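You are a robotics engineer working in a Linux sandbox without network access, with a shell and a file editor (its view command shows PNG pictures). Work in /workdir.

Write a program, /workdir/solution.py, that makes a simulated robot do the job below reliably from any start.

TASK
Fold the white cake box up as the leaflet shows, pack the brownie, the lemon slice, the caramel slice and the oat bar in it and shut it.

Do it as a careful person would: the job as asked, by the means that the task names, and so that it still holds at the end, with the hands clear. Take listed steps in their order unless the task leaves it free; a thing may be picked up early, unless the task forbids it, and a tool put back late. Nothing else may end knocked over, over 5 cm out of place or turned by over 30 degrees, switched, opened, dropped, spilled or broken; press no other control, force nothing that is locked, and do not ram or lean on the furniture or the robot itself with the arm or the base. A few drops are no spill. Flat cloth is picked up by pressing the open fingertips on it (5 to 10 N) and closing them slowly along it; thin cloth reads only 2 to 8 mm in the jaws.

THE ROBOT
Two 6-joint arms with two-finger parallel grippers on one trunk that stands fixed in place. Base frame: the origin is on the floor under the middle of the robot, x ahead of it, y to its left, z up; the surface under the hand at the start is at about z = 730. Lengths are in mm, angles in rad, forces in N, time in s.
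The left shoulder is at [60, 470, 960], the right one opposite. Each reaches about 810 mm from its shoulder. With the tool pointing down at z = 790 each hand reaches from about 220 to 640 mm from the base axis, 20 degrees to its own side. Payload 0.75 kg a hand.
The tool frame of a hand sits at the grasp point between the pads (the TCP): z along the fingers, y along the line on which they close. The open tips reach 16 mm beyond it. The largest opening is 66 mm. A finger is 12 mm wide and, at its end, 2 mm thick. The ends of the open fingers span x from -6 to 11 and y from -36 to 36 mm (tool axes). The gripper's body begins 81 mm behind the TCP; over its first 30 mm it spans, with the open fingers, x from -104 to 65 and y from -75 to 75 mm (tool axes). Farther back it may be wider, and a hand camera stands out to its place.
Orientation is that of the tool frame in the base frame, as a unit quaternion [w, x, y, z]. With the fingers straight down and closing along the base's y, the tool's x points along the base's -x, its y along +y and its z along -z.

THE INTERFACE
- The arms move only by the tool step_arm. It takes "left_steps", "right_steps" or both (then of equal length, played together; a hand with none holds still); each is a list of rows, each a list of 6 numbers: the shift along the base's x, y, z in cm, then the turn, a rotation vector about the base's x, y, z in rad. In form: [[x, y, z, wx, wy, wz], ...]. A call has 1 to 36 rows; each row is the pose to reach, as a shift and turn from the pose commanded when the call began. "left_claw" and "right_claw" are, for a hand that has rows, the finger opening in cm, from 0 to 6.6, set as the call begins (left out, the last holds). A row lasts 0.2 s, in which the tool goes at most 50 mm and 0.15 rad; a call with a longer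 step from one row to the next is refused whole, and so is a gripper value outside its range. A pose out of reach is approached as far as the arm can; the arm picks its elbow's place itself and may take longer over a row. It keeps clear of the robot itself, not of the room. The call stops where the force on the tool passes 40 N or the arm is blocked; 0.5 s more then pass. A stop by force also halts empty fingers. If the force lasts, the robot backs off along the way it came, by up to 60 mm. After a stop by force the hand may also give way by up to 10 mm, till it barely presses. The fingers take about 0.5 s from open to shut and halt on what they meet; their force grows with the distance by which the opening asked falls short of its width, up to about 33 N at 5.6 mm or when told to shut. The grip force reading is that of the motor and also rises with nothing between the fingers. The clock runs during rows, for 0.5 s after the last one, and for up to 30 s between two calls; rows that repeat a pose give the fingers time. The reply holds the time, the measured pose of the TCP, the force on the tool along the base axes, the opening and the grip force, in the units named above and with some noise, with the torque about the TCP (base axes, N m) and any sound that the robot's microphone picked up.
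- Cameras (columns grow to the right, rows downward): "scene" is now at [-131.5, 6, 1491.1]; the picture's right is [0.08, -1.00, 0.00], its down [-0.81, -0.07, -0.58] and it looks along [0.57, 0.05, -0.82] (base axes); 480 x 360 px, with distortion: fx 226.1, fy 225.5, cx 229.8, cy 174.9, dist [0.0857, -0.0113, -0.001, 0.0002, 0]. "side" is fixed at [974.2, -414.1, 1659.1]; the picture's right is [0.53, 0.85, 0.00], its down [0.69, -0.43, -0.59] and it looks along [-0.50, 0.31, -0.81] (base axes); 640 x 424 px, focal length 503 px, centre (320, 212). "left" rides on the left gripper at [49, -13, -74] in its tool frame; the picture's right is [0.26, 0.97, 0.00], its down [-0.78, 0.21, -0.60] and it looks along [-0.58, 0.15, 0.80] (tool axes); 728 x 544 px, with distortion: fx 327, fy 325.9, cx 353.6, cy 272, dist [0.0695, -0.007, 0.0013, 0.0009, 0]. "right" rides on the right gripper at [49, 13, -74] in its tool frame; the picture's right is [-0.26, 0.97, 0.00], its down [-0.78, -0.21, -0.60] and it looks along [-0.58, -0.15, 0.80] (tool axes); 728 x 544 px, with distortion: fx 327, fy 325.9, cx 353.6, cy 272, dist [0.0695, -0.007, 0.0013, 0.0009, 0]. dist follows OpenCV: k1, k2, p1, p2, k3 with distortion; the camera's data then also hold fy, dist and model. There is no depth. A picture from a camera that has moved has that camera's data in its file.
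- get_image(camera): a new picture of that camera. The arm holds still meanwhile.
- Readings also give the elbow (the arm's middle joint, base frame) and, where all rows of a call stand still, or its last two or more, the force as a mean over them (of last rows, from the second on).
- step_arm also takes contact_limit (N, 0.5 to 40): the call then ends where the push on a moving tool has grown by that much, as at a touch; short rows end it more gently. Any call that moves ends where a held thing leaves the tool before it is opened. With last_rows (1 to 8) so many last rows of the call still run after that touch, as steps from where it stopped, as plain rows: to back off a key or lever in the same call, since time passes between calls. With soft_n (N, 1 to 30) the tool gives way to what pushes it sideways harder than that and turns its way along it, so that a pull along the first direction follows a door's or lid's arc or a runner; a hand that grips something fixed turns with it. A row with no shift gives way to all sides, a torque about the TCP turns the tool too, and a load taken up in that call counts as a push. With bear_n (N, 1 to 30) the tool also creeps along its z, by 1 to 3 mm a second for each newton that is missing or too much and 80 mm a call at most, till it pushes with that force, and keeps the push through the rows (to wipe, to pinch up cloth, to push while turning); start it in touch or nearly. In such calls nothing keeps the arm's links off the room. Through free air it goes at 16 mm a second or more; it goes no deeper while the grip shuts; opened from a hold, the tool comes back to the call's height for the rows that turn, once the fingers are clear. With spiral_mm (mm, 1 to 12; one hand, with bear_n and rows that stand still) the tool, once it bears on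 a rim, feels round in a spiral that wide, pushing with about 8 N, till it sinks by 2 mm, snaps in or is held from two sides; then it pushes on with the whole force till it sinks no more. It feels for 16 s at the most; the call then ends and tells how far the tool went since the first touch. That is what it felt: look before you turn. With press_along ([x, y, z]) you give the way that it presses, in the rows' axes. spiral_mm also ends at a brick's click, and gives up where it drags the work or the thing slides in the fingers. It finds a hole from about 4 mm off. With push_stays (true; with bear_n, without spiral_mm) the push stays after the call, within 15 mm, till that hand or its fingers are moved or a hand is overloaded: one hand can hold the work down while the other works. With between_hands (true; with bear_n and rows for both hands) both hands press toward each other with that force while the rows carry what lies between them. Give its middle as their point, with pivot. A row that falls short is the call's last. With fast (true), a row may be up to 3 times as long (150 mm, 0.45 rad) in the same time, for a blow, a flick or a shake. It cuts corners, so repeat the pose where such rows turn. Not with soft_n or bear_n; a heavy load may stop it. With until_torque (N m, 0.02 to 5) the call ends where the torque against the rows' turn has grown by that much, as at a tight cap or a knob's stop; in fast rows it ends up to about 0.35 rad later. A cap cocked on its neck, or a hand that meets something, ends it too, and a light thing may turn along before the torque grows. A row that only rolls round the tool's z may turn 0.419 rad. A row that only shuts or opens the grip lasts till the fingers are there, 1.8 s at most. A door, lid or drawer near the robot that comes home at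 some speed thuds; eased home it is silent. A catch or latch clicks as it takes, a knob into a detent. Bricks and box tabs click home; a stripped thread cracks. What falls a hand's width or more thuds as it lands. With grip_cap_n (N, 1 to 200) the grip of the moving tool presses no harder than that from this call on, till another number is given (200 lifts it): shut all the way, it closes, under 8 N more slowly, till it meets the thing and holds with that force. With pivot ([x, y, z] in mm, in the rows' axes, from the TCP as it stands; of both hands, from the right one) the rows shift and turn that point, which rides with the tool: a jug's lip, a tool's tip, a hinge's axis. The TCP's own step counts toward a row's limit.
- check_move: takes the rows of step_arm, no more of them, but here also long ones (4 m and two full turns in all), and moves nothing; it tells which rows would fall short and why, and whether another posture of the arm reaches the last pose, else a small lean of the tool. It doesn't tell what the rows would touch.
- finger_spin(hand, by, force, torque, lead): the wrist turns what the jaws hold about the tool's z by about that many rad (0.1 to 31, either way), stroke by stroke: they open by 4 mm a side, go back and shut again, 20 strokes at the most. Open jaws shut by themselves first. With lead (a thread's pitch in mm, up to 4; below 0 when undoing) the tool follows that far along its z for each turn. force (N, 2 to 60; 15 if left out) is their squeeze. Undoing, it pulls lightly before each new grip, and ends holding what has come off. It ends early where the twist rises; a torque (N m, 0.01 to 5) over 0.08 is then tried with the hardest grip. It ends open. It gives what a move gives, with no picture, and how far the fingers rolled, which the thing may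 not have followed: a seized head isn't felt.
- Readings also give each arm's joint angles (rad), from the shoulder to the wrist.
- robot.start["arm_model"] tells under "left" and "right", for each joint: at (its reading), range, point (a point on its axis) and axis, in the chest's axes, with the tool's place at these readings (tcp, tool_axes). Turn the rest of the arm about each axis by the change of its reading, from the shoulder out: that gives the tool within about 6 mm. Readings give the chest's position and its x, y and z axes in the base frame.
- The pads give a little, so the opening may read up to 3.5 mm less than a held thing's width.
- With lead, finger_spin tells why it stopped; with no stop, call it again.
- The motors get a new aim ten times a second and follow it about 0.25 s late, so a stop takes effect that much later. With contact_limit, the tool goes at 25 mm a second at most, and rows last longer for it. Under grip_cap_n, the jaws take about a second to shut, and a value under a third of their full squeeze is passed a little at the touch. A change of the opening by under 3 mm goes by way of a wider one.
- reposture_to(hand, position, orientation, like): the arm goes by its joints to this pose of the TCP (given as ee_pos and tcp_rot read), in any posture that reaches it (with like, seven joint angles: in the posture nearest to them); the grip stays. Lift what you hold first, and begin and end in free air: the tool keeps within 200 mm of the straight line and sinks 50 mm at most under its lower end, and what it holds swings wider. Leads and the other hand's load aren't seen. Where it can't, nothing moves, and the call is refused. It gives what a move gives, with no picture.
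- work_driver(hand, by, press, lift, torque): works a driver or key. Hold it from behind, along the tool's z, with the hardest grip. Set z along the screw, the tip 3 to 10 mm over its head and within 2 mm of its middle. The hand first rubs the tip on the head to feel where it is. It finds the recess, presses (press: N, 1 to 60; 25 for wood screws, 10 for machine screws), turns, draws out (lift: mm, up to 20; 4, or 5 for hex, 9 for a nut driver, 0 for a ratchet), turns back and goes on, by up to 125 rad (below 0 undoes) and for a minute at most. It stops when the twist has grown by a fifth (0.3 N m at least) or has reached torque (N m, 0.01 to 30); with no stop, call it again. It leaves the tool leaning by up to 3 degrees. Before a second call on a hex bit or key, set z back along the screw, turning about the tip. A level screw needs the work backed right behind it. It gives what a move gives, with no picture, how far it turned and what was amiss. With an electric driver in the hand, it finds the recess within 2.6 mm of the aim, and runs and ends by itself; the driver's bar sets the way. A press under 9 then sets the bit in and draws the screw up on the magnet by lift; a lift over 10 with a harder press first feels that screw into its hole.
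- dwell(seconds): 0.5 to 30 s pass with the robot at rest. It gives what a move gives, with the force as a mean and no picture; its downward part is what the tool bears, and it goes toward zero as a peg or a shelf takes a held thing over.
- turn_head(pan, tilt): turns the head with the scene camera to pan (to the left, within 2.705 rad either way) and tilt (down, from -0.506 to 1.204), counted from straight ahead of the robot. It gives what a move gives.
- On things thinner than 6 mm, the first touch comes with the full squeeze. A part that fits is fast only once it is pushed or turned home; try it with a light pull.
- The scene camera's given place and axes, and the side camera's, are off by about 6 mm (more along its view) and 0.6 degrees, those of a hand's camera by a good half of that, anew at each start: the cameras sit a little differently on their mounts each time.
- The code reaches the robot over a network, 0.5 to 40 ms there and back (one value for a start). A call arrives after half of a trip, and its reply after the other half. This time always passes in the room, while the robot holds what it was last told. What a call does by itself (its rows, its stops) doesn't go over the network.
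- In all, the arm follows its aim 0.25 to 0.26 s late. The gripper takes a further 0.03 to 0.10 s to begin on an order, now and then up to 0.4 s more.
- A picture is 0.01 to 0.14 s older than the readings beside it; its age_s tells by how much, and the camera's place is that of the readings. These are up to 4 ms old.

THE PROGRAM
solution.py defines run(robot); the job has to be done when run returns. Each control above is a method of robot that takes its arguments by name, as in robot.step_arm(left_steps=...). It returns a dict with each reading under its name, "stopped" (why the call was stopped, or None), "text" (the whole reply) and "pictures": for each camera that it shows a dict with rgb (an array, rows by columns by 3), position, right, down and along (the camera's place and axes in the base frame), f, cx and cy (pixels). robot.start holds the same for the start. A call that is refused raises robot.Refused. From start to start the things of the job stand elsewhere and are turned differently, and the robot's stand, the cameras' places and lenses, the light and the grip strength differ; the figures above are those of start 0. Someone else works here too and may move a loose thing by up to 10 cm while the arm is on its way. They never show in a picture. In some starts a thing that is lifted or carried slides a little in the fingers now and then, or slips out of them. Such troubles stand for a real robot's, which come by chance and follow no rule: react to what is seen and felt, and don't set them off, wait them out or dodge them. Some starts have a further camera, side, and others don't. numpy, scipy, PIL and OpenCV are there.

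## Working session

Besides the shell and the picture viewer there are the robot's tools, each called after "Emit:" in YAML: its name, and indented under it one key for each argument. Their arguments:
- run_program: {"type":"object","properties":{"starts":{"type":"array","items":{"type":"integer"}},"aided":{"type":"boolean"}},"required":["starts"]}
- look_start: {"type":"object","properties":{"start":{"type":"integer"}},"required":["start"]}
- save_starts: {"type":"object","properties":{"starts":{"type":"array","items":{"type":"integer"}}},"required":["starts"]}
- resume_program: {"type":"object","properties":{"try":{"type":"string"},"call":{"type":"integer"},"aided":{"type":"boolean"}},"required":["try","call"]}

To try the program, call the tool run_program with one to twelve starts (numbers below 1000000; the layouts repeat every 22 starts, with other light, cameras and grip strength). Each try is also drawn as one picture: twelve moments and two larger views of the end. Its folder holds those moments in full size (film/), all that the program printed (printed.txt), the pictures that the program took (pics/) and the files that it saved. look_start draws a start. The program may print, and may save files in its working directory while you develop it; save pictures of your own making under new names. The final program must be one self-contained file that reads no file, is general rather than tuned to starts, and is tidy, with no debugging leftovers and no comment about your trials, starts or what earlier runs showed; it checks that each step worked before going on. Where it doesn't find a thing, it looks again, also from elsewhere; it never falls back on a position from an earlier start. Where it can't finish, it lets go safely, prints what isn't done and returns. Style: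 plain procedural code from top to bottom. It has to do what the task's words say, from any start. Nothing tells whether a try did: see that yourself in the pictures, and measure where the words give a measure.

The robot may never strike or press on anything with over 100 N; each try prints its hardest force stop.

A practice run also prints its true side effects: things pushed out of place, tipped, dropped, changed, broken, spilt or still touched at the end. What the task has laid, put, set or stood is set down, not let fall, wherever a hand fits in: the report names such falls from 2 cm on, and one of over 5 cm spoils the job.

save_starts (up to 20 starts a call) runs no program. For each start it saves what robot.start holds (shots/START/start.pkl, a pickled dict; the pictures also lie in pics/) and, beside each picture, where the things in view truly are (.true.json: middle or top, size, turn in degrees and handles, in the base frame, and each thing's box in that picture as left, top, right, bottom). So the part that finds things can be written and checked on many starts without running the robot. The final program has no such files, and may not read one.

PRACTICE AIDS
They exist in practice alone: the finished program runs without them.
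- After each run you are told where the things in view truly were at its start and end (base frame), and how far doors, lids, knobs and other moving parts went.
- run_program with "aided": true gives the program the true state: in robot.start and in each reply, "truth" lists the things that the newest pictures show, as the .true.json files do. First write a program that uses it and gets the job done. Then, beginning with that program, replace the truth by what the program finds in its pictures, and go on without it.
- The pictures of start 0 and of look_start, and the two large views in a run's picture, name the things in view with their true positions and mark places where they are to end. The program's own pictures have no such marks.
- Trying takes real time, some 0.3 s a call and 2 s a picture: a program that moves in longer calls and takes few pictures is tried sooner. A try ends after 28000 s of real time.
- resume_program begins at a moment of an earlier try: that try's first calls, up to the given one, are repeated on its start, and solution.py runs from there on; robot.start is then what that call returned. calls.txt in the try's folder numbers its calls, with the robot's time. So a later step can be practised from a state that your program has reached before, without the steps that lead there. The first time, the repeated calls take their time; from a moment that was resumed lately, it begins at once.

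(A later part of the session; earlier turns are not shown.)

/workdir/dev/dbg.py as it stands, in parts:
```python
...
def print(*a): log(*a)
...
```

```bash
cd /workdir && python3 - <<'E'
import glob
m={'step_arm':'s','get_image':'I','reposture_to':'R','turn_head':'H','dwell':'d','check_move':'c'}
for d in sorted(glob.glob('runs/189_*')+glob.glob('runs/190_*')):
    print(d[-4:], ''.join(m.get(l.split()[3],'?') for l in open(d+'/calls.txt') if len(l.split())>3))
E
ls runs/190_start1034/pics | wc -l; ls runs/190_start1034/pics | head -12; cat runs/190_start1034/pics/$(ls runs/190_start1034/pics | grep json | tail -1)
```

```text
1023 RRHIsIsIsIsIssIsIsIsIssIssIsIsIsIsIsIsIsIsIssHIHIsssssIssssssIsIsssssssdsssIsssssdsssIssdssIsIsIssIssIssssssssIsIsssssssdsssIssdssIsssssssdssssIssssssdssssIssssssIssssssdssssIssssssdssssIssssssdsssIssssssdsssIssssssIssssssdsdssssIssssssIsssssssssssssssssssssssssssssssssRRssIssssssssIssssssIsIsssssssdsssIssdssIssdssIsIsssssdsssIsssssdsssIssdssIsIsssssdsssIssdssIssssssIssssssssdsssIsIsIsIsIsIssssssssssIsIsIsIssssssssssIsIsIsIssssssssssIsIsIsIsIsIsIsIssssssssssIsssssssssssdsdsIsIssIssIssIs
1024 RRHIsIsIsIsIsIsIsIssIsIssIsIsIsIsIsIsIsIssIsIsHIHIsssssIssssssIsIsssssssdsssIsssssdsssIssdssIsssssssIsIsssssssdsssIssdssIsssssssdssssIssssssdssssIssssssIssssssdssssIssssssdssssIssssssdsssIssssssdsdssssIssssssIsssssssssssssssssssssIsssssssssIssssssIsIsssssssdsssIssdssIsIsssssdsssIsssssdsssIssdssIsIsssssdsssIsssssdsssIssdssIssssssIssssssssdsssIsIsIsIsIsIssssssssssIsIsIsIssssssssssIsIsIsIssssssssssIsIsIsIssssssssssIsssssssssssdsdsIsIssIssIssIs
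1025 RRHIsIsIsIsIsIsIssIsIsIssIsIsIssIsIsIssIsIssIsIsHIHIsssssIssssssIsIsssssssdsssIsssssdsssIssdssIsssssssIsIsssssssdsssIssdssIsssssssdssssIssssssdssssIssssssIssssssdssssIssssssdssssIssssssdsssIssssssdsssIssssssIssssssdsdssssIssssssIssssssssssssssssssssssssssssssssRRssIsssssssIssssssIsIsssssssdsssIssdssIsIsssssdsssIssdssIsIsssssdsssIssdssIssssssIssssssssdsssIsIsIsIsIsIssssssssssIsIsIsIssssssssssIsIsIsIssssssssssIsIsIsIssssssssssIsssssssssssdsdsIsIssIssIssIs
1026 RRHIsIsIsIsIsIsIssIsIssIsssIsIsIsIsIsIsIsIssIssHIHIsssssIsIsssssssdsssIssdssIsssssssIsIsssssssdsssIssdssIsssssssdssssIssssssdssssIssssssIssssssdssssIssssssdssssIssssssdsssIssssssdsdssssIssssssIsssssssssssssssssssssIsssssssIssssssIsIsssssssdsssIssdssIsIsssssdsssIssdssIsIsssssdsssIsssssdsssIssdssIssssssIssssssssdsssIsIsIsIsIsIssssssssssIsIsIsIssssssssssIsIsIsIssssssssssIsIsIsIssssssssssIsssssssssssdsdsIsIssIssIssIs
1027 RRHIsIsIsIsIsIsIsIssIsIssIsIsIsIsIsIssIsIsIssHIHIsssssIssssssIsIsssssssdsssIsssssdsssIssdssIsssssssIsIsssssssdsssIssdssIsssssssdssssIssssssdssssIssssssIssssssdssssIssssssdssssIssssssdsssIssssssdsssIssssssIssssssdsssIssssssdsdssssIssssssIssssssssssssssssssssssssssssssssRRssIsssssssIssssssIsIssssssssdssssssssssssssRRsIsssssssdsssIssdssIsIsssssdsssIsssssdsssIssdssIsIsssssdsssIssdssIssssssIssssssssdsssIsIsIsIsIsIssssssssssIsIsIsIssssssssssIsIsIsIssssssssssIsIsIsIssssssssssIsssssssssssdsdsIsIssIssIssIs
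1028 RRHIsIsIsIsIsIsIssIsIssIssIsIsIsIsIsIsIsIssIssHIHIsssssIsssssIsIsssssssdsssIsssssdsssIssdssIssdssIsssssssIsIsssssssdsssIssdssIsssssssdssssIssssssdssssIssssssIssssssdssssIssssssdssssIssssssdsssIssssssdsssIssssssIssssssdsdssssIssssssIssssssssssssssssssssssssssssssssRRssIssssssssIssssssIsIsssssssdsssIssdssIsIsssssdsssIssdssIsIsssssdsssIssdssIssssssIssssssssdsssIsIsIsIsIsIssssssssssIsIsIsIssssssssssIsIsIsIssssssssssIsIsIsIssssssssssIsssssssssssdsdsIsIssIssIssIs
1029 RRHIsIsIsIsIsIsIsIsIsIssIsIsIsIsIsIsIssIsIsIssHIHIsssssIsssssIsIsssssssdsssIsssssdsssIssdssIsssssssIsIsssssssdsssIssdssIsssssssdssssIssssssdssssIssssssIssssssdssssIssssssdssssIssssssdsssIssssssIssssssdsdssssIssssssIsssssssssssssssssssssssssssssssssssRRssIssssssssIssssssIsIsssssssdsssIssdssIsIsssssdsssIsssssdsssIssdssIsIsssssdsssIssdssIssssssIssssssssdsssIsIsIsIsIsIssssssssssIsIsIsIssssssssssIsIsIsIssssssssssIsIsIsIssssssssssIsssssssssssdsdsIsIssIssIssIs
1030 RRHIsIsIsIsIsIsIsIssIsIssIsIsIsIsIssIsIssIsIssHIHIsssssIsIsssssssdsssIsssssdsssIssdssIsssssssIsIsssssssdsssIssdssIsssssssdssssIssssssdssssIssssssIssssssdssssIssssssdssssIssssssdsssIssssssdsdssssIssssssIsssssssssssssssssssssssssssssssssRRssIsssssssIssssssIsIsssssssdsssIssdssIsIssssssdssssssssssssssRRsIsssssssdsssIssdssIsIsssssdsssIssdssIssssssIssssssssdsssIsIsIsIsIsIssssssssssIsIsIsIssssssssssIsIsIsIssssssssssIsIsIsIssssssssssIsssssssssssdsdsIsIssIssIssIs
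1031 RRHIsIsIsIsIsIsIsIsIsIssIsIsIsIsIsIsIsIsIsIssHIHIsssssIsIsIssIssIssssssIssssssIsIsssssssdsssIsssssdsssIssdssIsssssssIsIsssssssdsssIssdssIsssssssdssssIssssssdssssIssssssIssssssdssssIssssssdssssIssssssdsssIssssssdsdssssIssssssIsssssssssssssssssssssIssssssssIssssssIsIsssssssdsssIssdssIsIsssssdsssIsssssdsssIssdssIsIsssssdsssIssdssIssssssIssssssssdsssIsIsIsIsIsIssssssssssIsIsIsIssssssssssIsIsIsIssssssssssIsIsIsIssssssssssIsssssssssssdsdsIsIssIssIssIs
1032 RRHIsIsIsIsIsIssIssIsIssIsssIsIsIsIsIsIsIssIsIssHIHIsssssIssssssIsIsssssssdsssIsssssdsssIssdssIsssssssIsIsssssssdsssIssdssIsssssssdssssIssssssdssssIssssssIssssssdssssIssssssdssssIssssssdsssIssssssdsdssssIssssssIsssssssssssssssssssssssssssssssssssRRssIsssssssIssssssIsIsssssssdsssIssdssIsIsssssdsssIsssssdsssIssdssIsIsssssdsssIssdssIssssssIssssssssdsssIsIsIsIsIsIssssssssssIsIsIsIssssssssssIsIsIsIssssssssssIsIsIsIssssssssssIsssssssssssdsdsIsIssIssIssIs
1033 RRHIsIsIsIsIsIsIssIsIsIssIsIsIsIsIsIssIsIsIsIssHIHIsssssIssssssIsIsssssssdsssIsssssdsssIssdssIsssssssIsIsssssssdsssIssdssIsssssssdssssIssssssIssssssdssssIssssssIssssssdssssIssssssdssssIssssssdsssIssssssdsdssssIssssssIssssssssssssssssssssssIssssssssIssssssIsIsssssssdsssIssdssIsIsssssdsssIsssssdsssIssdssIsIsssssdsssIssdssIssssssIssssssssdsssIsIsIsIsIsIssssssssssIsIsIsIssssssssssIsIsIsIssssssssssIsIsIsIsIsIsIsIssssssssssIsssssssssssdsdsIsIssIssIssIs
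1034 RRHIsIsIsIsIsIsIsIssIsIssIsIsIsIsIsIsIssIsIssHIHIsssssIsssssIsIsssssssdsssIsssssdsssIsssssdsssIssdssIsssssssIsIsssssssdsssIssdssIsssssssdssssIssssssdssssIssssssIssssssdssssIssssssdssssIssssssdsssIssssssdsssIssssssIssssssdsdssssIssssssIsssssssssssssssssssssIsssssssIssssssIsIsssssssdsssIssdssIsIsssssdsssIssdssIsIsssssdsssIssdssIssssssIssssssssdsssIsIsIsIsIsIssssssssssIsIsIsIssssssssssIsIsIsIssssssssssIsIsIsIssssssssssIsssssssssssdsdsIsIssIssIssIs
1035 RRHIsIsIsIssIsIsIsIsIssIssIsIsIsIsIsIsIsIssIsIssHIHIsssssIssssssIsIsssssssdsssIsssssdsssIssdssIsssssssIsIsssssssdsssIssdssIsssssssdssssIssssssdssssIssssssIssssssdssssIssssssdssssIssssssdsssIssssssdsssIssssssIssssssdsdssssIssssssIsssssssssssssssssssssIssssssssIssssssIsIsssssssdsssIssdssIsIssssssdssssssssssssssRRsIssssdssIssdssIsIsssssdsssIssdssIssssssIssssssssdsssIsIsIsIsIsIssssssssssIsIsIsIssssssssssIsIsIsIssssssssssIsIsIsIssssssssssIsssssssssssdsdsIsIssIssIssIs
1036 RRHIsIsIsIsIsIsIsIsIssIssIsIsIsIsIsIsIsIssIssHIHIsssssIsIsssssssdsssIssdssIsssssssIsIsssssssdsssIssdssIsssssssdssssIssssssdssssIssssssIssssssdssssIssssssdssssIssssssdsssIssssssdsssIssssssdsdssssIssssssIsssssssssssssssssssssIssssssssIssssssIsIsssssssdsssIssdssIsIsssssdsssIssdssIssdssIsIsssssdsssIsssssdsssIssdssIssssssIssssssssdsssIsIsIsIsIsIssssssssssIsIsIsIssssssssssIsIsIsIssssssssssIsIsIsIssssssssssIsssssssssssdsdsIsIssIssIssIs
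1037 RRHIsIsIsIsIsIsIssIsIsIssIsIsIsIsIsIssIsIsIssHIHIsssssIssssssIsIsssssssdsssIsssssdsssIssdssIsssssssIsIsssssssdsssIssdssIsssssssdssssIssssssdssssIssssssIssssssdssssIssssssdssssIssssssdsssIssssssdsssIssssssIssssssdsdssssIssssssIssssssssssssssssssssssssssssssssRRssIsssssssIssssssIsIsssssssdsssIssdssIsIsssssdsssIssdssIsIsssssdsssIssdssIssssssIssssssssdsssIsIsIsIsIsIssssssssssIsIsIsIssssssssssIsIsIsIssssssssssIsIsIsIssssssssssIsssssssssssdsdsIsIssIssIssIs
1038 RRHIsIsIsIsIsIsIsIsIssIssIsIsIsIsIsIssIsIsIsIssHIHIsssssIssssssIsIsssssssdsssIsssssdsssIssdssIsssssssIsIsssssssdsssIssdssIsssssssdssssIssssssdssssIssssssIssssssdssssIssssssdssssIssssssdsssIssssssdsssIssssssIssssssdsdssssIssssssIssssssssssssssssssssssssssssssssRRssIsssssssIssssssIsIsssssssdsssIssdssIsIsssssdsssIssdssIssdssIsIsssssdsssIssdssIssssssIssssssssdsssIsIsIsIsIsIssssssssssIsIsIsIssssssssssIsIsIsIssssssssssIsIsIsIssssssssssIsssssssssssdsdsIsIssIssIssIs
1039 RRHIsIsIsIsIssIsIsIsIssIssIsIsIsIsIsIssIsIsIssHIHIsssssIssssssIsIsssssssdsssIsssssdsssIssdssIsssssssIsIsssssssdsssIssdssIsssssssdssssIssssssdssssIssssssIssssssdssssIssssssdssssIssssssdsssIssssssdsdssssIssssssIssssssssssssssssssssssssssssssssssRRssIsssssssIssssssIsIsssssssdsssIssdssIsIsssssdsssIsssssdsssIssdssIsIsssssdsssIssdssIssssssIssssssssdsssIsIsIsIsIssIssssssssssIsIsIsIsIsIsIsIssssssssssIsIsIsIssssssssssIsIsIsIssssssssssIsssssssssssdsdsIsIssIssIssIs
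1040 RRHIsIsIsIsIsIsIsIsIsIssIsIsIsIsIsIsIsIsIsHIHIsssssIsIsssssssdsssIssdssIsssssssIsIsssssssdsssIssdssIsssssssdssssIssssssdssssIssssssIssssssdssssIssssssdssssIssssssdsssIssssssdsssIssssssIssssssdsdssssIssssssIsssssssssssssssssssssIsssssssIssssssIsIsssssssdsssIssdssIsIsssssdsssIsssssdsssIssdssIsIsssssdsssIsssssdsssIsssssdsssIssdssIssssssIssssssssdsssIsIsIsIsIsIssssssssssIsIsIsIssssssssssIsIsIsIssssssssssIsIsIsIssssssssssIsssssssssssdsdsIsIssIssIssIs
1041 RRHIsIsIssIsIsIsIsIssIsIssIsIsIsIsIsIsIssIsIssHIHIsssssIssssssIsIsssssssdsssIsssssdsssIssdssIsssssssIsIsssssssdsssIsssssdsssIssdssIsssssssdssssIssssssdssssIssssssIssssssdssssIssssssdssssIsssssssdssssssssssssssRRsIssssssdsssIssssssIssssssdsdssssIssssssIsssssssssssssssssssssIssssssssIssssssIsIsssssssdsssIssdssIsIsssssdsssIsssssdsssIssdssIsIsssssdsssIssdssIssssssIssssssssdsssIsIsIsIsIsIssssssssssIsIsIsIssssssssssIsIsIsIssssssssssIsIsIsIssssssssssIsssssssssssdsdsIsIssIssIssIs
1042 RRHIsIsIsIsIsIsIsIsIsIssIsIssIsIsIsIsIsIsIssHIHIsssssIssssssIsIsssssssdsssIsssssdsssIssdssIsssssssIsIsssssssdsssIssdssIsssssssdssssIssssssdssssIssssssIssssssdssssIssssssdssssIssssssdsssIssssssdsssIssssssIssssssdsdssssIssssssIssssssssssssssssssssssIsssssssssssssssssssssIssssssssIssssssIsIsssssssdsssIssdssIsIsssssdsssIsssssdsssIssdssIsIsssssdsssIsssssdsssIssdssIssssssIssssssssdsssIsIsIsIsIsIssssssssssIsIsIsIssssssssssIsIsIsIssssssssssIsIsIsIssssssssssIsssssssssssdsdsIsIssIssIssIs
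1043 RRHIsIsIsIsIsIsIsIssIsIssIsIsIssIsIsIsIssIsIssHIHIsssssIsIsIssIssIssssssIsssssIsIsssssssdsssIsssssdsssIssdssIsssssssIsIsssssssdsssIssdssIsssssssdssssIssssssdssssIssssssIssssssdssssIssssssdssssIssssssdsssIssssssdsdssssIssssssIssssssssssssssssssssssssssssssssRRssIsssssssIssssssIsIsssssssdsssIssdssIsIsssssdsssIssdssIsIsssssdsssIssdssIssssssIssssssssdsssIsIsIsIsIsIssssssssssIsIsIsIssssssssssIsIsIsIssssssssssIsIsIsIssssssssssIsssssssssssdsdsIsIssIssIssIs
1044 RRHIsIsIsIsIssIsIsIssIsIssIsIsIsIsIsIsIsIssIssHIHIsssssIssssssIssssssIsIsssssssdsssIsssssdsssIssdssIsssssssIsIsssssssdsssIssdssIsssssssdssssIssssssdssssIssssssIssssssdssssIssssssdssssIssssssdssssIssssssdsssIssssssdsdssssIssssssIsssssssssssssssssssssssssssssssssRRssIssssssssIssssssIsIsssssssdsssIssdssIsIsssssdsssIsssssdsssIssdssIsIsssssdsssIssdssIssssssIssssssssdsssIsIsIsIsIsIssssssssssIsIsIsIssssssssssIsIsIsIssssssssssIsIsIsIssssssssssIsssssssssssdsdsIsIssIssIssIs
166
000_left.json
000_left.png
000_right.json
000_right.png
000_scene.json
000_scene.png
000_side.json
000_side.png
004_scene.json
004_scene.png
007_left.json
007_left.png
{"position": [283.0, -13.8, 931.8], "right": [0.3178, 0.9463, 0.0593], "down": [0.6482, -0.2625, 0.7148], "along": [0.692, -0.1888, -0.6968], "f": 327.0, "cx": 353.6, "cy": 272.0, "fy": 325.9, "dist": [0.0695, -0.007, 0.0013, 0.0009, 0], "model": "radial", "age_s": 0.035}
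```

```bash
cd /workdir && sed -n 922,956p solution.py; sed -n 1025,1172p solution.py; grep -n "raise Stopped" -B6 solution.py | sed -n 1,90p
```

```text
def rise(robot, height, hands=HANDS):
    move(robot, {hand: [ARM[hand]["aim"][:2], raised(ARM[hand]["aim"], height)] for hand in hands})


def let_go(robot):
    """Opens jaws that have something between them, draws both hands up out of the work and parks them."""
    claws = {hand: 66 for hand in HANDS if ARM[hand]["width"] > 1}
    for hand in HANDS * 2:
        point, tool = pose_of(hand)
        try:
            move(robot, {hand: [ARM[hand]["aim"][:2]] * 2}, claws=claws)
            move(robot, {hand: [ARM[hand]["aim"][:2]]}, grip_cap_n=200)
            if np.linalg.norm(point - parked(hand)[0]) > 40:
                move(robot, {hand: [(point + 14 * EZ, tool), (point + 14 * EZ - 50 * tool[:, 2], tool)]}, 15)
                travel(robot, {hand: parked(hand)}, headroom() + 40)
        except (Stopped, robot.Refused):
            continue
    try:
        reset_arms(robot)
    except robot.Refused:
        halted(HANDS)


def attempt(robot, action, *arguments):
    """Does an action; if the robot stops it on the way, the hands let go. Tells whether it went undisturbed."""
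    try:
        action(robot, *arguments)
        if not any(ARM[hand]["unsure"] for hand in HANDS):
            return True
    except (Stopped, robot.Refused):
        pass
    let_go(robot)
    return False


def drag_blank(robot, place):
    """Slides the flat blank with the fingertips of both hands, first away from the tray and the leaflet."""
    spots = {hand: (np.clip(330 - at((0, y, 0), DOWN)[0][0], -30, 50), y) for hand, y in zip(HANDS, (120, -170))}
    travel(robot, {hand: pressing(hand, spots[hand], 12) for hand in HANDS}, 90, {hand: 0 for hand in HANDS})
    move(robot, {hand: [pressing(hand, spots[hand], 2), pressing(hand, spots[hand], 2, -8 * EZ)] for hand in HANDS}, 5)
    start = BOX[[-2, -1, 0]]
    corner = np.r_[np.minimum(start, place)[:2], (start[2] + place[2]) / 2]
    ways = {hand: [ARM[hand]["aim"]] for hand in HANDS}
    for stage in (corner, place):
        BOX[[-2, -1, 0]] = stage
        for hand in HANDS:
            onward = pressing(hand, spots[hand], 2)[0] - ways[hand][-1][0]
            if np.linalg.norm(onward) > 3:
                ways[hand].append(pressing(hand, spots[hand], 2, 3.5 * unit(onward) - 8 * EZ))
    move(robot, {hand: ways[hand] + ways[hand][-1:] * (5 - len(ways[hand])) for hand in HANDS}, 8)
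    move(robot, {hand: [pressing(hand, spots[hand], height) for height in (2, 70)] for hand in HANDS}, 12)


def carry_box(robot, place):
    """Slides the box by its far wall."""
    def grip(height):
        return at((101.6, -35, height), slanted(0, 18, -EX))

    travel(robot, {"right": grip(70), "left": aside()}, headroom(), {"right": 44})
    move(robot, {"right": [grip(28)]}, 12)
    move(robot, {"right": [grip(28)] * 5}, claws={"right": 0}, grip_cap_n=20)
    BOX[[-2, -1, 0]] = place
    move(robot, {"right": [grip(28)] * 2}, 8)
    move(robot, {"right": [grip(28)] * 3 + [grip(70)]}, 15, {"right": 30}, grip_cap_n=200)


def bring_box(robot, place, within):
    """Brings the box to a place (x, y, turn), unless it is that near to it already."""
    for _ in range(5):
        if lies_at(place, within):
            return
        attempt(robot, carry_box if angle("far wall") > 70 else drag_blank, place)
        look(robot, "right", at((0, -90, headroom() + 20), slanted(0, 0, -EX)), {})
        within += 2
    raise GiveUp("the box can't be slid to where the hands can work on it")


# ---------------------------------------------------------------- folding

# The panels that are simply folded up: where the right hand looks from, where along the crease it
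# lifts the edge and where it folds, the angle that should stay, the angle to fold to, and the force.
FOLDS = {"near wall": ((-112, -70, 75), -70, -55, 86, 150, 7),
         "far wall": ((112, -70, 75), -70, -55, 86, 150, 12),
         "near wing": ((-107, -235, 75), -235, -205, 91, 157, 7),
         "far wing": ((107, -235, 75), -235, -205, 91, 157, 7),
         "flap": ((-35, -275, 115), 0, 0, 52, 100, 5)}

# Ways to pinch a flat panel: how far inside the crease it is pinned, how far the other fingertip dips, and the squeeze.
PINCHES = ((2, 2.6, 20), (6, 3.3, 16), (6, 2.9, 14))

# How much deeper than that the fingertip has to dip at each panel, as felt so far.
EXTRA_DIP = dict.fromkeys(INDEX, 0.0)

# Where and how the left fingers bear on the top of the finished front wall.
ON_FRONT = vec(0, 76, 54), tool_frame(-90, 50, 90)


def hinge(name, station):
    """A point so far along a panel's crease, the way and length that the flat panel leads off, and how to turn the jaws."""
    crease, out = PANELS[INDEX[name]][2:4]
    across, along = (-EX, EY) if out[0] else (EY, EX)
    crease, out = vec(*crease, 0) + along * station, vec(*out, 0)
    steps = np.arange(0, 60, 0.25)
    return crease, out, steps[PLAN[blank_cell(crease + np.outer(steps, out))] == INDEX[name]].max(), across


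def prise(robot, name, station, turn):
    """Lifts the edge of a panel off the table with the right hand.

    One fingertip pins the card beside the crease, the other closes on the panel's edge,
    and the hand tips over the first one. The pinch is varied from turn to turn: it dips less if
    the pinning fingertip slid, and more if the other one passed over the edge.
    """
    def pose(lean, opening, force=0, height=0, inward=0, leverage=1):
        point, tool, push = at(pin + height * EZ, pointing(out * np.tan(lean * DEG) - EZ, across),
                               -force * EZ - inward * out, -(out @ across) * opening / 2)
        return point, tool, push * vec(1, 1, 1, leverage, leverage, leverage)

    def pinned_at():
        return pose_of("right")[0] @ rot_z(BOX[0]) @ out - ARM["right"]["width"] / 2

    crease, out, length, across = hinge(name, station)
    inside, dip, squeeze = PINCHES[(turn + int(out.sum() > 0)) % len(PINCHES)]
    pin, span = crease + BOARD * EZ - inside * out, length * np.cos(angle(name) * DEG) + inside - 1
    level, wide = -(dip + EXTRA_DIP[name]) / span / DEG, min(span + 9, 66)
    force = np.interp(stretch("right", *pose(0, span)[:2]), (270, 420), (17, 22))
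    travel(robot, {"right": pose(level, wide, 0, 8)}, 60, {"right": wide})
    move(robot, {"right": [pose(level, wide), pose(level, wide, 10, leverage=0), pose(level, wide, force, leverage=0.4)]}, 3)
    before = pinned_at()
    move(robot, {"right": [pose(level, span, force, 0, 2, 0.4)] * 6}, 4, {"right": span - 13}, grip_cap_n=13)
    if pinned_at() > before + 2.5:
        EXTRA_DIP[name] -= 1.0
    elif ARM["right"]["width"] < span - 6:
        EXTRA_DIP[name] += 0.7
    move(robot, {"right": [pose(lean, span, force + 3, 0, 4) for lean in (0, 3)]}, 8)
    move(robot, {"right": [pose(lean, span, np.interp(lean, (24, 40), (force + 3, 14)), 0, np.interp(lean, (24, 40), (4, 3)))
                           for lean in np.r_[4:12:2, 12:24, 24:41:2]]}, 8, grip_cap_n=squeeze)
    robot.dwell(seconds=2)
    move(robot, {"right": [pose(40, span, 0, 4)]}, claws={"right": span + 2})
    move(robot, {"right": [pose(40, 66, 0, 6), pose(level, 66, 0, 30)]}, 30, {"right": 66}, grip_cap_n=200)


def sweep(robot, name, station, end, force):
    """Folds a lifted panel over to the angle end with the inside of a right finger and holds it there to set."""
    def pose(fold, gap=0, load=1):
        along, face = (out * np.cos(a * DEG) + EZ * np.sin(a * DEG) for a in (fold, fold + 90))
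        point = crease + BOARD / 2 * (EZ - face) + length * along - 11 * (EZ if fold < 90 else along) + gap * out
        tool = pointing(out * np.tan(np.interp(fold, (40, 90), (-10, 0)) * DEG) + EY * np.tan(slant * DEG) - EZ, across)
        push = (face * np.interp(fold, (start, min(start + 20, end - 13), end - 12, end), (0, 5, 5, force))
                - along * np.interp(fold, (35, 60), (5, 0)))
        return at(np.maximum(point, (-np.inf, -np.inf, 3)), tool, load * push, (out @ across) * 33)

    crease, out, length, across = hinge(name, station)
    start, slant = min(angle(name), 80), 20 * (name == "far wall")
    beside = pose(start, 6, 0)
    travel(robot, {"right": (beside[0] + 30 * EZ, beside[1])}, claws={"right": 66})
    move(robot, {"right": [beside] + [pose(fold) for fold in np.r_[start, np.linspace(start, end, 28)]]}, 8)
    robot.dwell(seconds=10)
    clear = pose(min(90, end - 20), 10, 0)
    move(robot, {"right": [pose(fold, 0, 0) for fold in (150, 130, 110, 90) if fold < end] + [clear, raised(clear, 75)]}, 15)


def fold_panel(robot, name, place, holder):
    """Folds a wall, a wing or the flap up until it stays there; the left hand holds the box as holder says."""
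    eye, lift_at, fold_at, wanted, end, force = FOLDS[name]
    moved = {name: (0, 130), **{panel[0]: (-45, 5) for panel in PANELS if panel[1] == name}}
    swept_from = -90
    for turn in range(16):
        look(robot, "right", at(eye, slanted(0, 0, hinge(name, lift_at)[3])), moved)
        if abs(angle(name) - swept_from) < 5 and swept_from < 45:
            look_round(robot, moved)
        if angle(name) >= wanted:
            return
        if not lies_at(place, 25):
            bring_box(robot, place, 12)
        elif not attempt(robot, hold, "left", *holder):
            look_round(robot, moved)
        elif angle(name) < max(14, min(swept_from + 3, 25)):
            attempt(robot, prise, name, lift_at, turn)
        elif attempt(robot, sweep, name, fold_at, end, force):
            swept_from, end, force, wanted = angle(name), end + 1, min(force + 4, 15), wanted - 1
    raise GiveUp("the " + name + " is not folded up")

196-        if "left the tool" in stop and not carrying:
197-            goals = [{hand: goal.get(hand, ARM[hand]["command"]) for hand in HANDS}
198-                     for goal in rows[int(re.search(r"\d+", stop).group()) - 1:] + goals]
199-            halted(HANDS)
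200-        elif stop or "out of reach" in reply["text"]:
201-            halted([hand for hand in HANDS if stop or hand + " hand out of reach" in reply["text"]])
202:            raise Stopped(stop or "out of reach")
--
1535-    goal = vec(*goal[0][:2], pose_of("left")[0][2] + 2.5), goal[1]
1536-    way = carrying_way(pose, spot, *grasp)
1537-    try:
1538-        for stage, step in ((way[:1], 10), (way[1:], 25), ([goal] * 3, 10)):
1539-            move(robot, {"left": stage}, step, carrying=True)
1540-            if ARM["left"]["width"] < 14:
1541:                raise Stopped("the " + name + " is not in the fingers")
```

```bash
cd /workdir && sed -n 1241,1330p solution.py; grep -n "reset_arms\|\"unsure\"" solution.py; echo; for d in runs/189_* runs/190_*; do n=$(grep -c reposture_to $d/calls.txt); echo -n "${d: -4}:$(( (n-2)/2 )) "; cmp -s $d/solution.py solution.py || echo -n "(DIFFERENT) "; done; echo
```

```text
def roll_front(robot):
    """Stands the front wall up with one left finger; then the other strokes its end down over the ears."""
    def pose(y, z, slant, sideways=0, opening=66, force=0):
        return at((-56, y, z), slanted(sideways, -slant, EY), -force * EZ, opening / 2)

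    start, bend = angle("front") * DEG, angle("top") + angle("inner")
    y, z = 97 + 58 * np.cos(start), max(58 * np.sin(start) - 9, 3)
    overhang, high = max(52 * np.cos(start + bend * DEG), 0), np.interp(bend, (58, 80), (50, 45))
    travel(robot, {"left": pose(y + overhang, z + 30, 47)}, headroom(), {"left": 66})
    move(robot, {"left": [pose(y, z, 47), pose(y - 18, z, 47)] + [
        pose(88 + high * np.cos(fold), high * np.sin(fold), 45)
        for fold in np.linspace(np.arctan2(z, y - 106), np.pi / 2, 10)]}, 8)
    move(robot, {"left": [pose(88, high, slant) for slant in (50, 55, 60, 65, 70)] + [pose(89, 33, 70)]}, 6)
    move(robot, {"left": [pose(88, 45, 70, 0, 34)] * 2}, claws={"left": 34})
    move(robot, {"left": [pose(88, 44, 45, 0, 34), pose(88, 37, 25, 15, 34), pose(88, 28, 3, 20, 34)]}, 3)
    move(robot, {"left": [pose(88, 28, 3, 20, 20)]}, 10, {"left": 20})
    move(robot, {"left": [pose(88, 15, 3, 20, 20, 6)]}, 3)


def tabs_clicked():
    return " ".join(SOUNDS).count("click") >= 2


def lock_front(robot):
    """Doubles the front wall over and pinches it with the left hand; the right presses its tabs into the slots."""
    def press(height, force=0):
        return at((84, 82, height), tool_frame(120, 10, 0), -force * EZ)

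    pinch = at((-56, 83.2, 15), slanted(20, 0, EY), -5 * EZ)
    hold_base(robot)
    roll_front(robot)
    move(robot, {"left": [pinch] * 5}, claws={"left": 0}, grip_cap_n=200)
    travel(robot, {"right": press(66)}, 80, {"right": 14})
    move(robot, {"right": [press(56, force) for force in (0, 10, 10, 18, 18)]}, 3)
    move(robot, {"left": [pinch] * 5}, claws={"left": 0}, grip_cap_n=5)
    for force in range(22, 41, 3):
        move(robot, {"right": [press(55, force)] * 4})
        felt = ARM["right"]["force"][2]
        if felt > 35 or force > 27 and (felt > 32 or tabs_clicked()):
            break
    move(robot, {"left": [pinch] * 8}, claws={"left": 66}, grip_cap_n=200)
    move(robot, {"left": [at(point, slanted(20, 0, EY)) for point in ((-56, 83, 15), (-76, 83, 70), (-100, 130, 110))]}, 15)
    rise(robot, 100, ["right"])


def hold_front(robot):
    hold(robot, "left", *ON_FRONT, 13)


def seat_front(robot):
    """Presses the locked front wall fully home."""
    hold_front(robot)
    for force in range(20, 33, 3):
        move(robot, {"left": [at(*ON_FRONT, -force * EZ)] * 4})
        if force + ARM["left"]["force"][2] > 55:
            break
    rise(robot, 130, ["left"])


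def fold_front(robot):
    """Raises the front wall and rolls it over until both tabs have clicked into their slots."""
    moved = {"front": (0, 96), "top": (0, 96), "inner": (0, 130)}
    SOUNDS.clear()
    for turn in range(20):
        if angle("front") + angle("top") + angle("inner") < 12:
            bring_box(robot, vec(352, lane(), 4 * DEG), 15)
            travel(robot, {"left": aside()})
            attempt(robot, prise, "inner", -15, turn)
            look(robot, "right", at((-40, 150, 90), slanted(0, 14, EY)), {"inner": (0, 40)})
            continue
        if angle("front") < 12 or angle("top") + angle("inner") < 35:
            bring_box(robot, vec(352, max(lane(), -160), 4 * DEG), 15)
            attempt(robot, crease_front)
        else:
            bring_box(robot, vec(365, -138, 3 * DEG), 12)
            attempt(robot, lock_front)
        if tabs_clicked():
            expect({"front": 89.5, "top": 86, "inner": 93.5, "near front ear": 90, "far front ear": 90})
            LOCKED.extend(family(["top", "near front ear", "far front ear"]))
            moved = {"front": (40, 90)}
        travel(robot, {"right": at((60, -150, 100), slanted(0, 25, EY))}, 100)
        look(robot, "left", at((-60, 135, 125), slanted(0, -18, EY)), moved)
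        if LOCKED and angle("front") > 80:
            expect({"front": 89.5})
            LOCKED.append(INDEX["front"])
            attempt(robot, seat_front)
            return
    raise GiveUp("the front wall's tabs are not locked")


170:        ARM[hand]["unsure"] = True
258:def reset_arms(robot):
940:        reset_arms(robot)
949:        if not any(ARM[hand]["unsure"] for hand in HANDS):
1724:        reset_arms(robot)

1023:1 1024:0 1025:1 1026:0 1027:2 1028:1 1029:1 1030:2 1031:0 1032:1 1033:0 1034:0 1035:1 1036:0 1037:1 1038:1 1039:1 1040:0 1041:1 1042:0 1043:1 1044:1 
```

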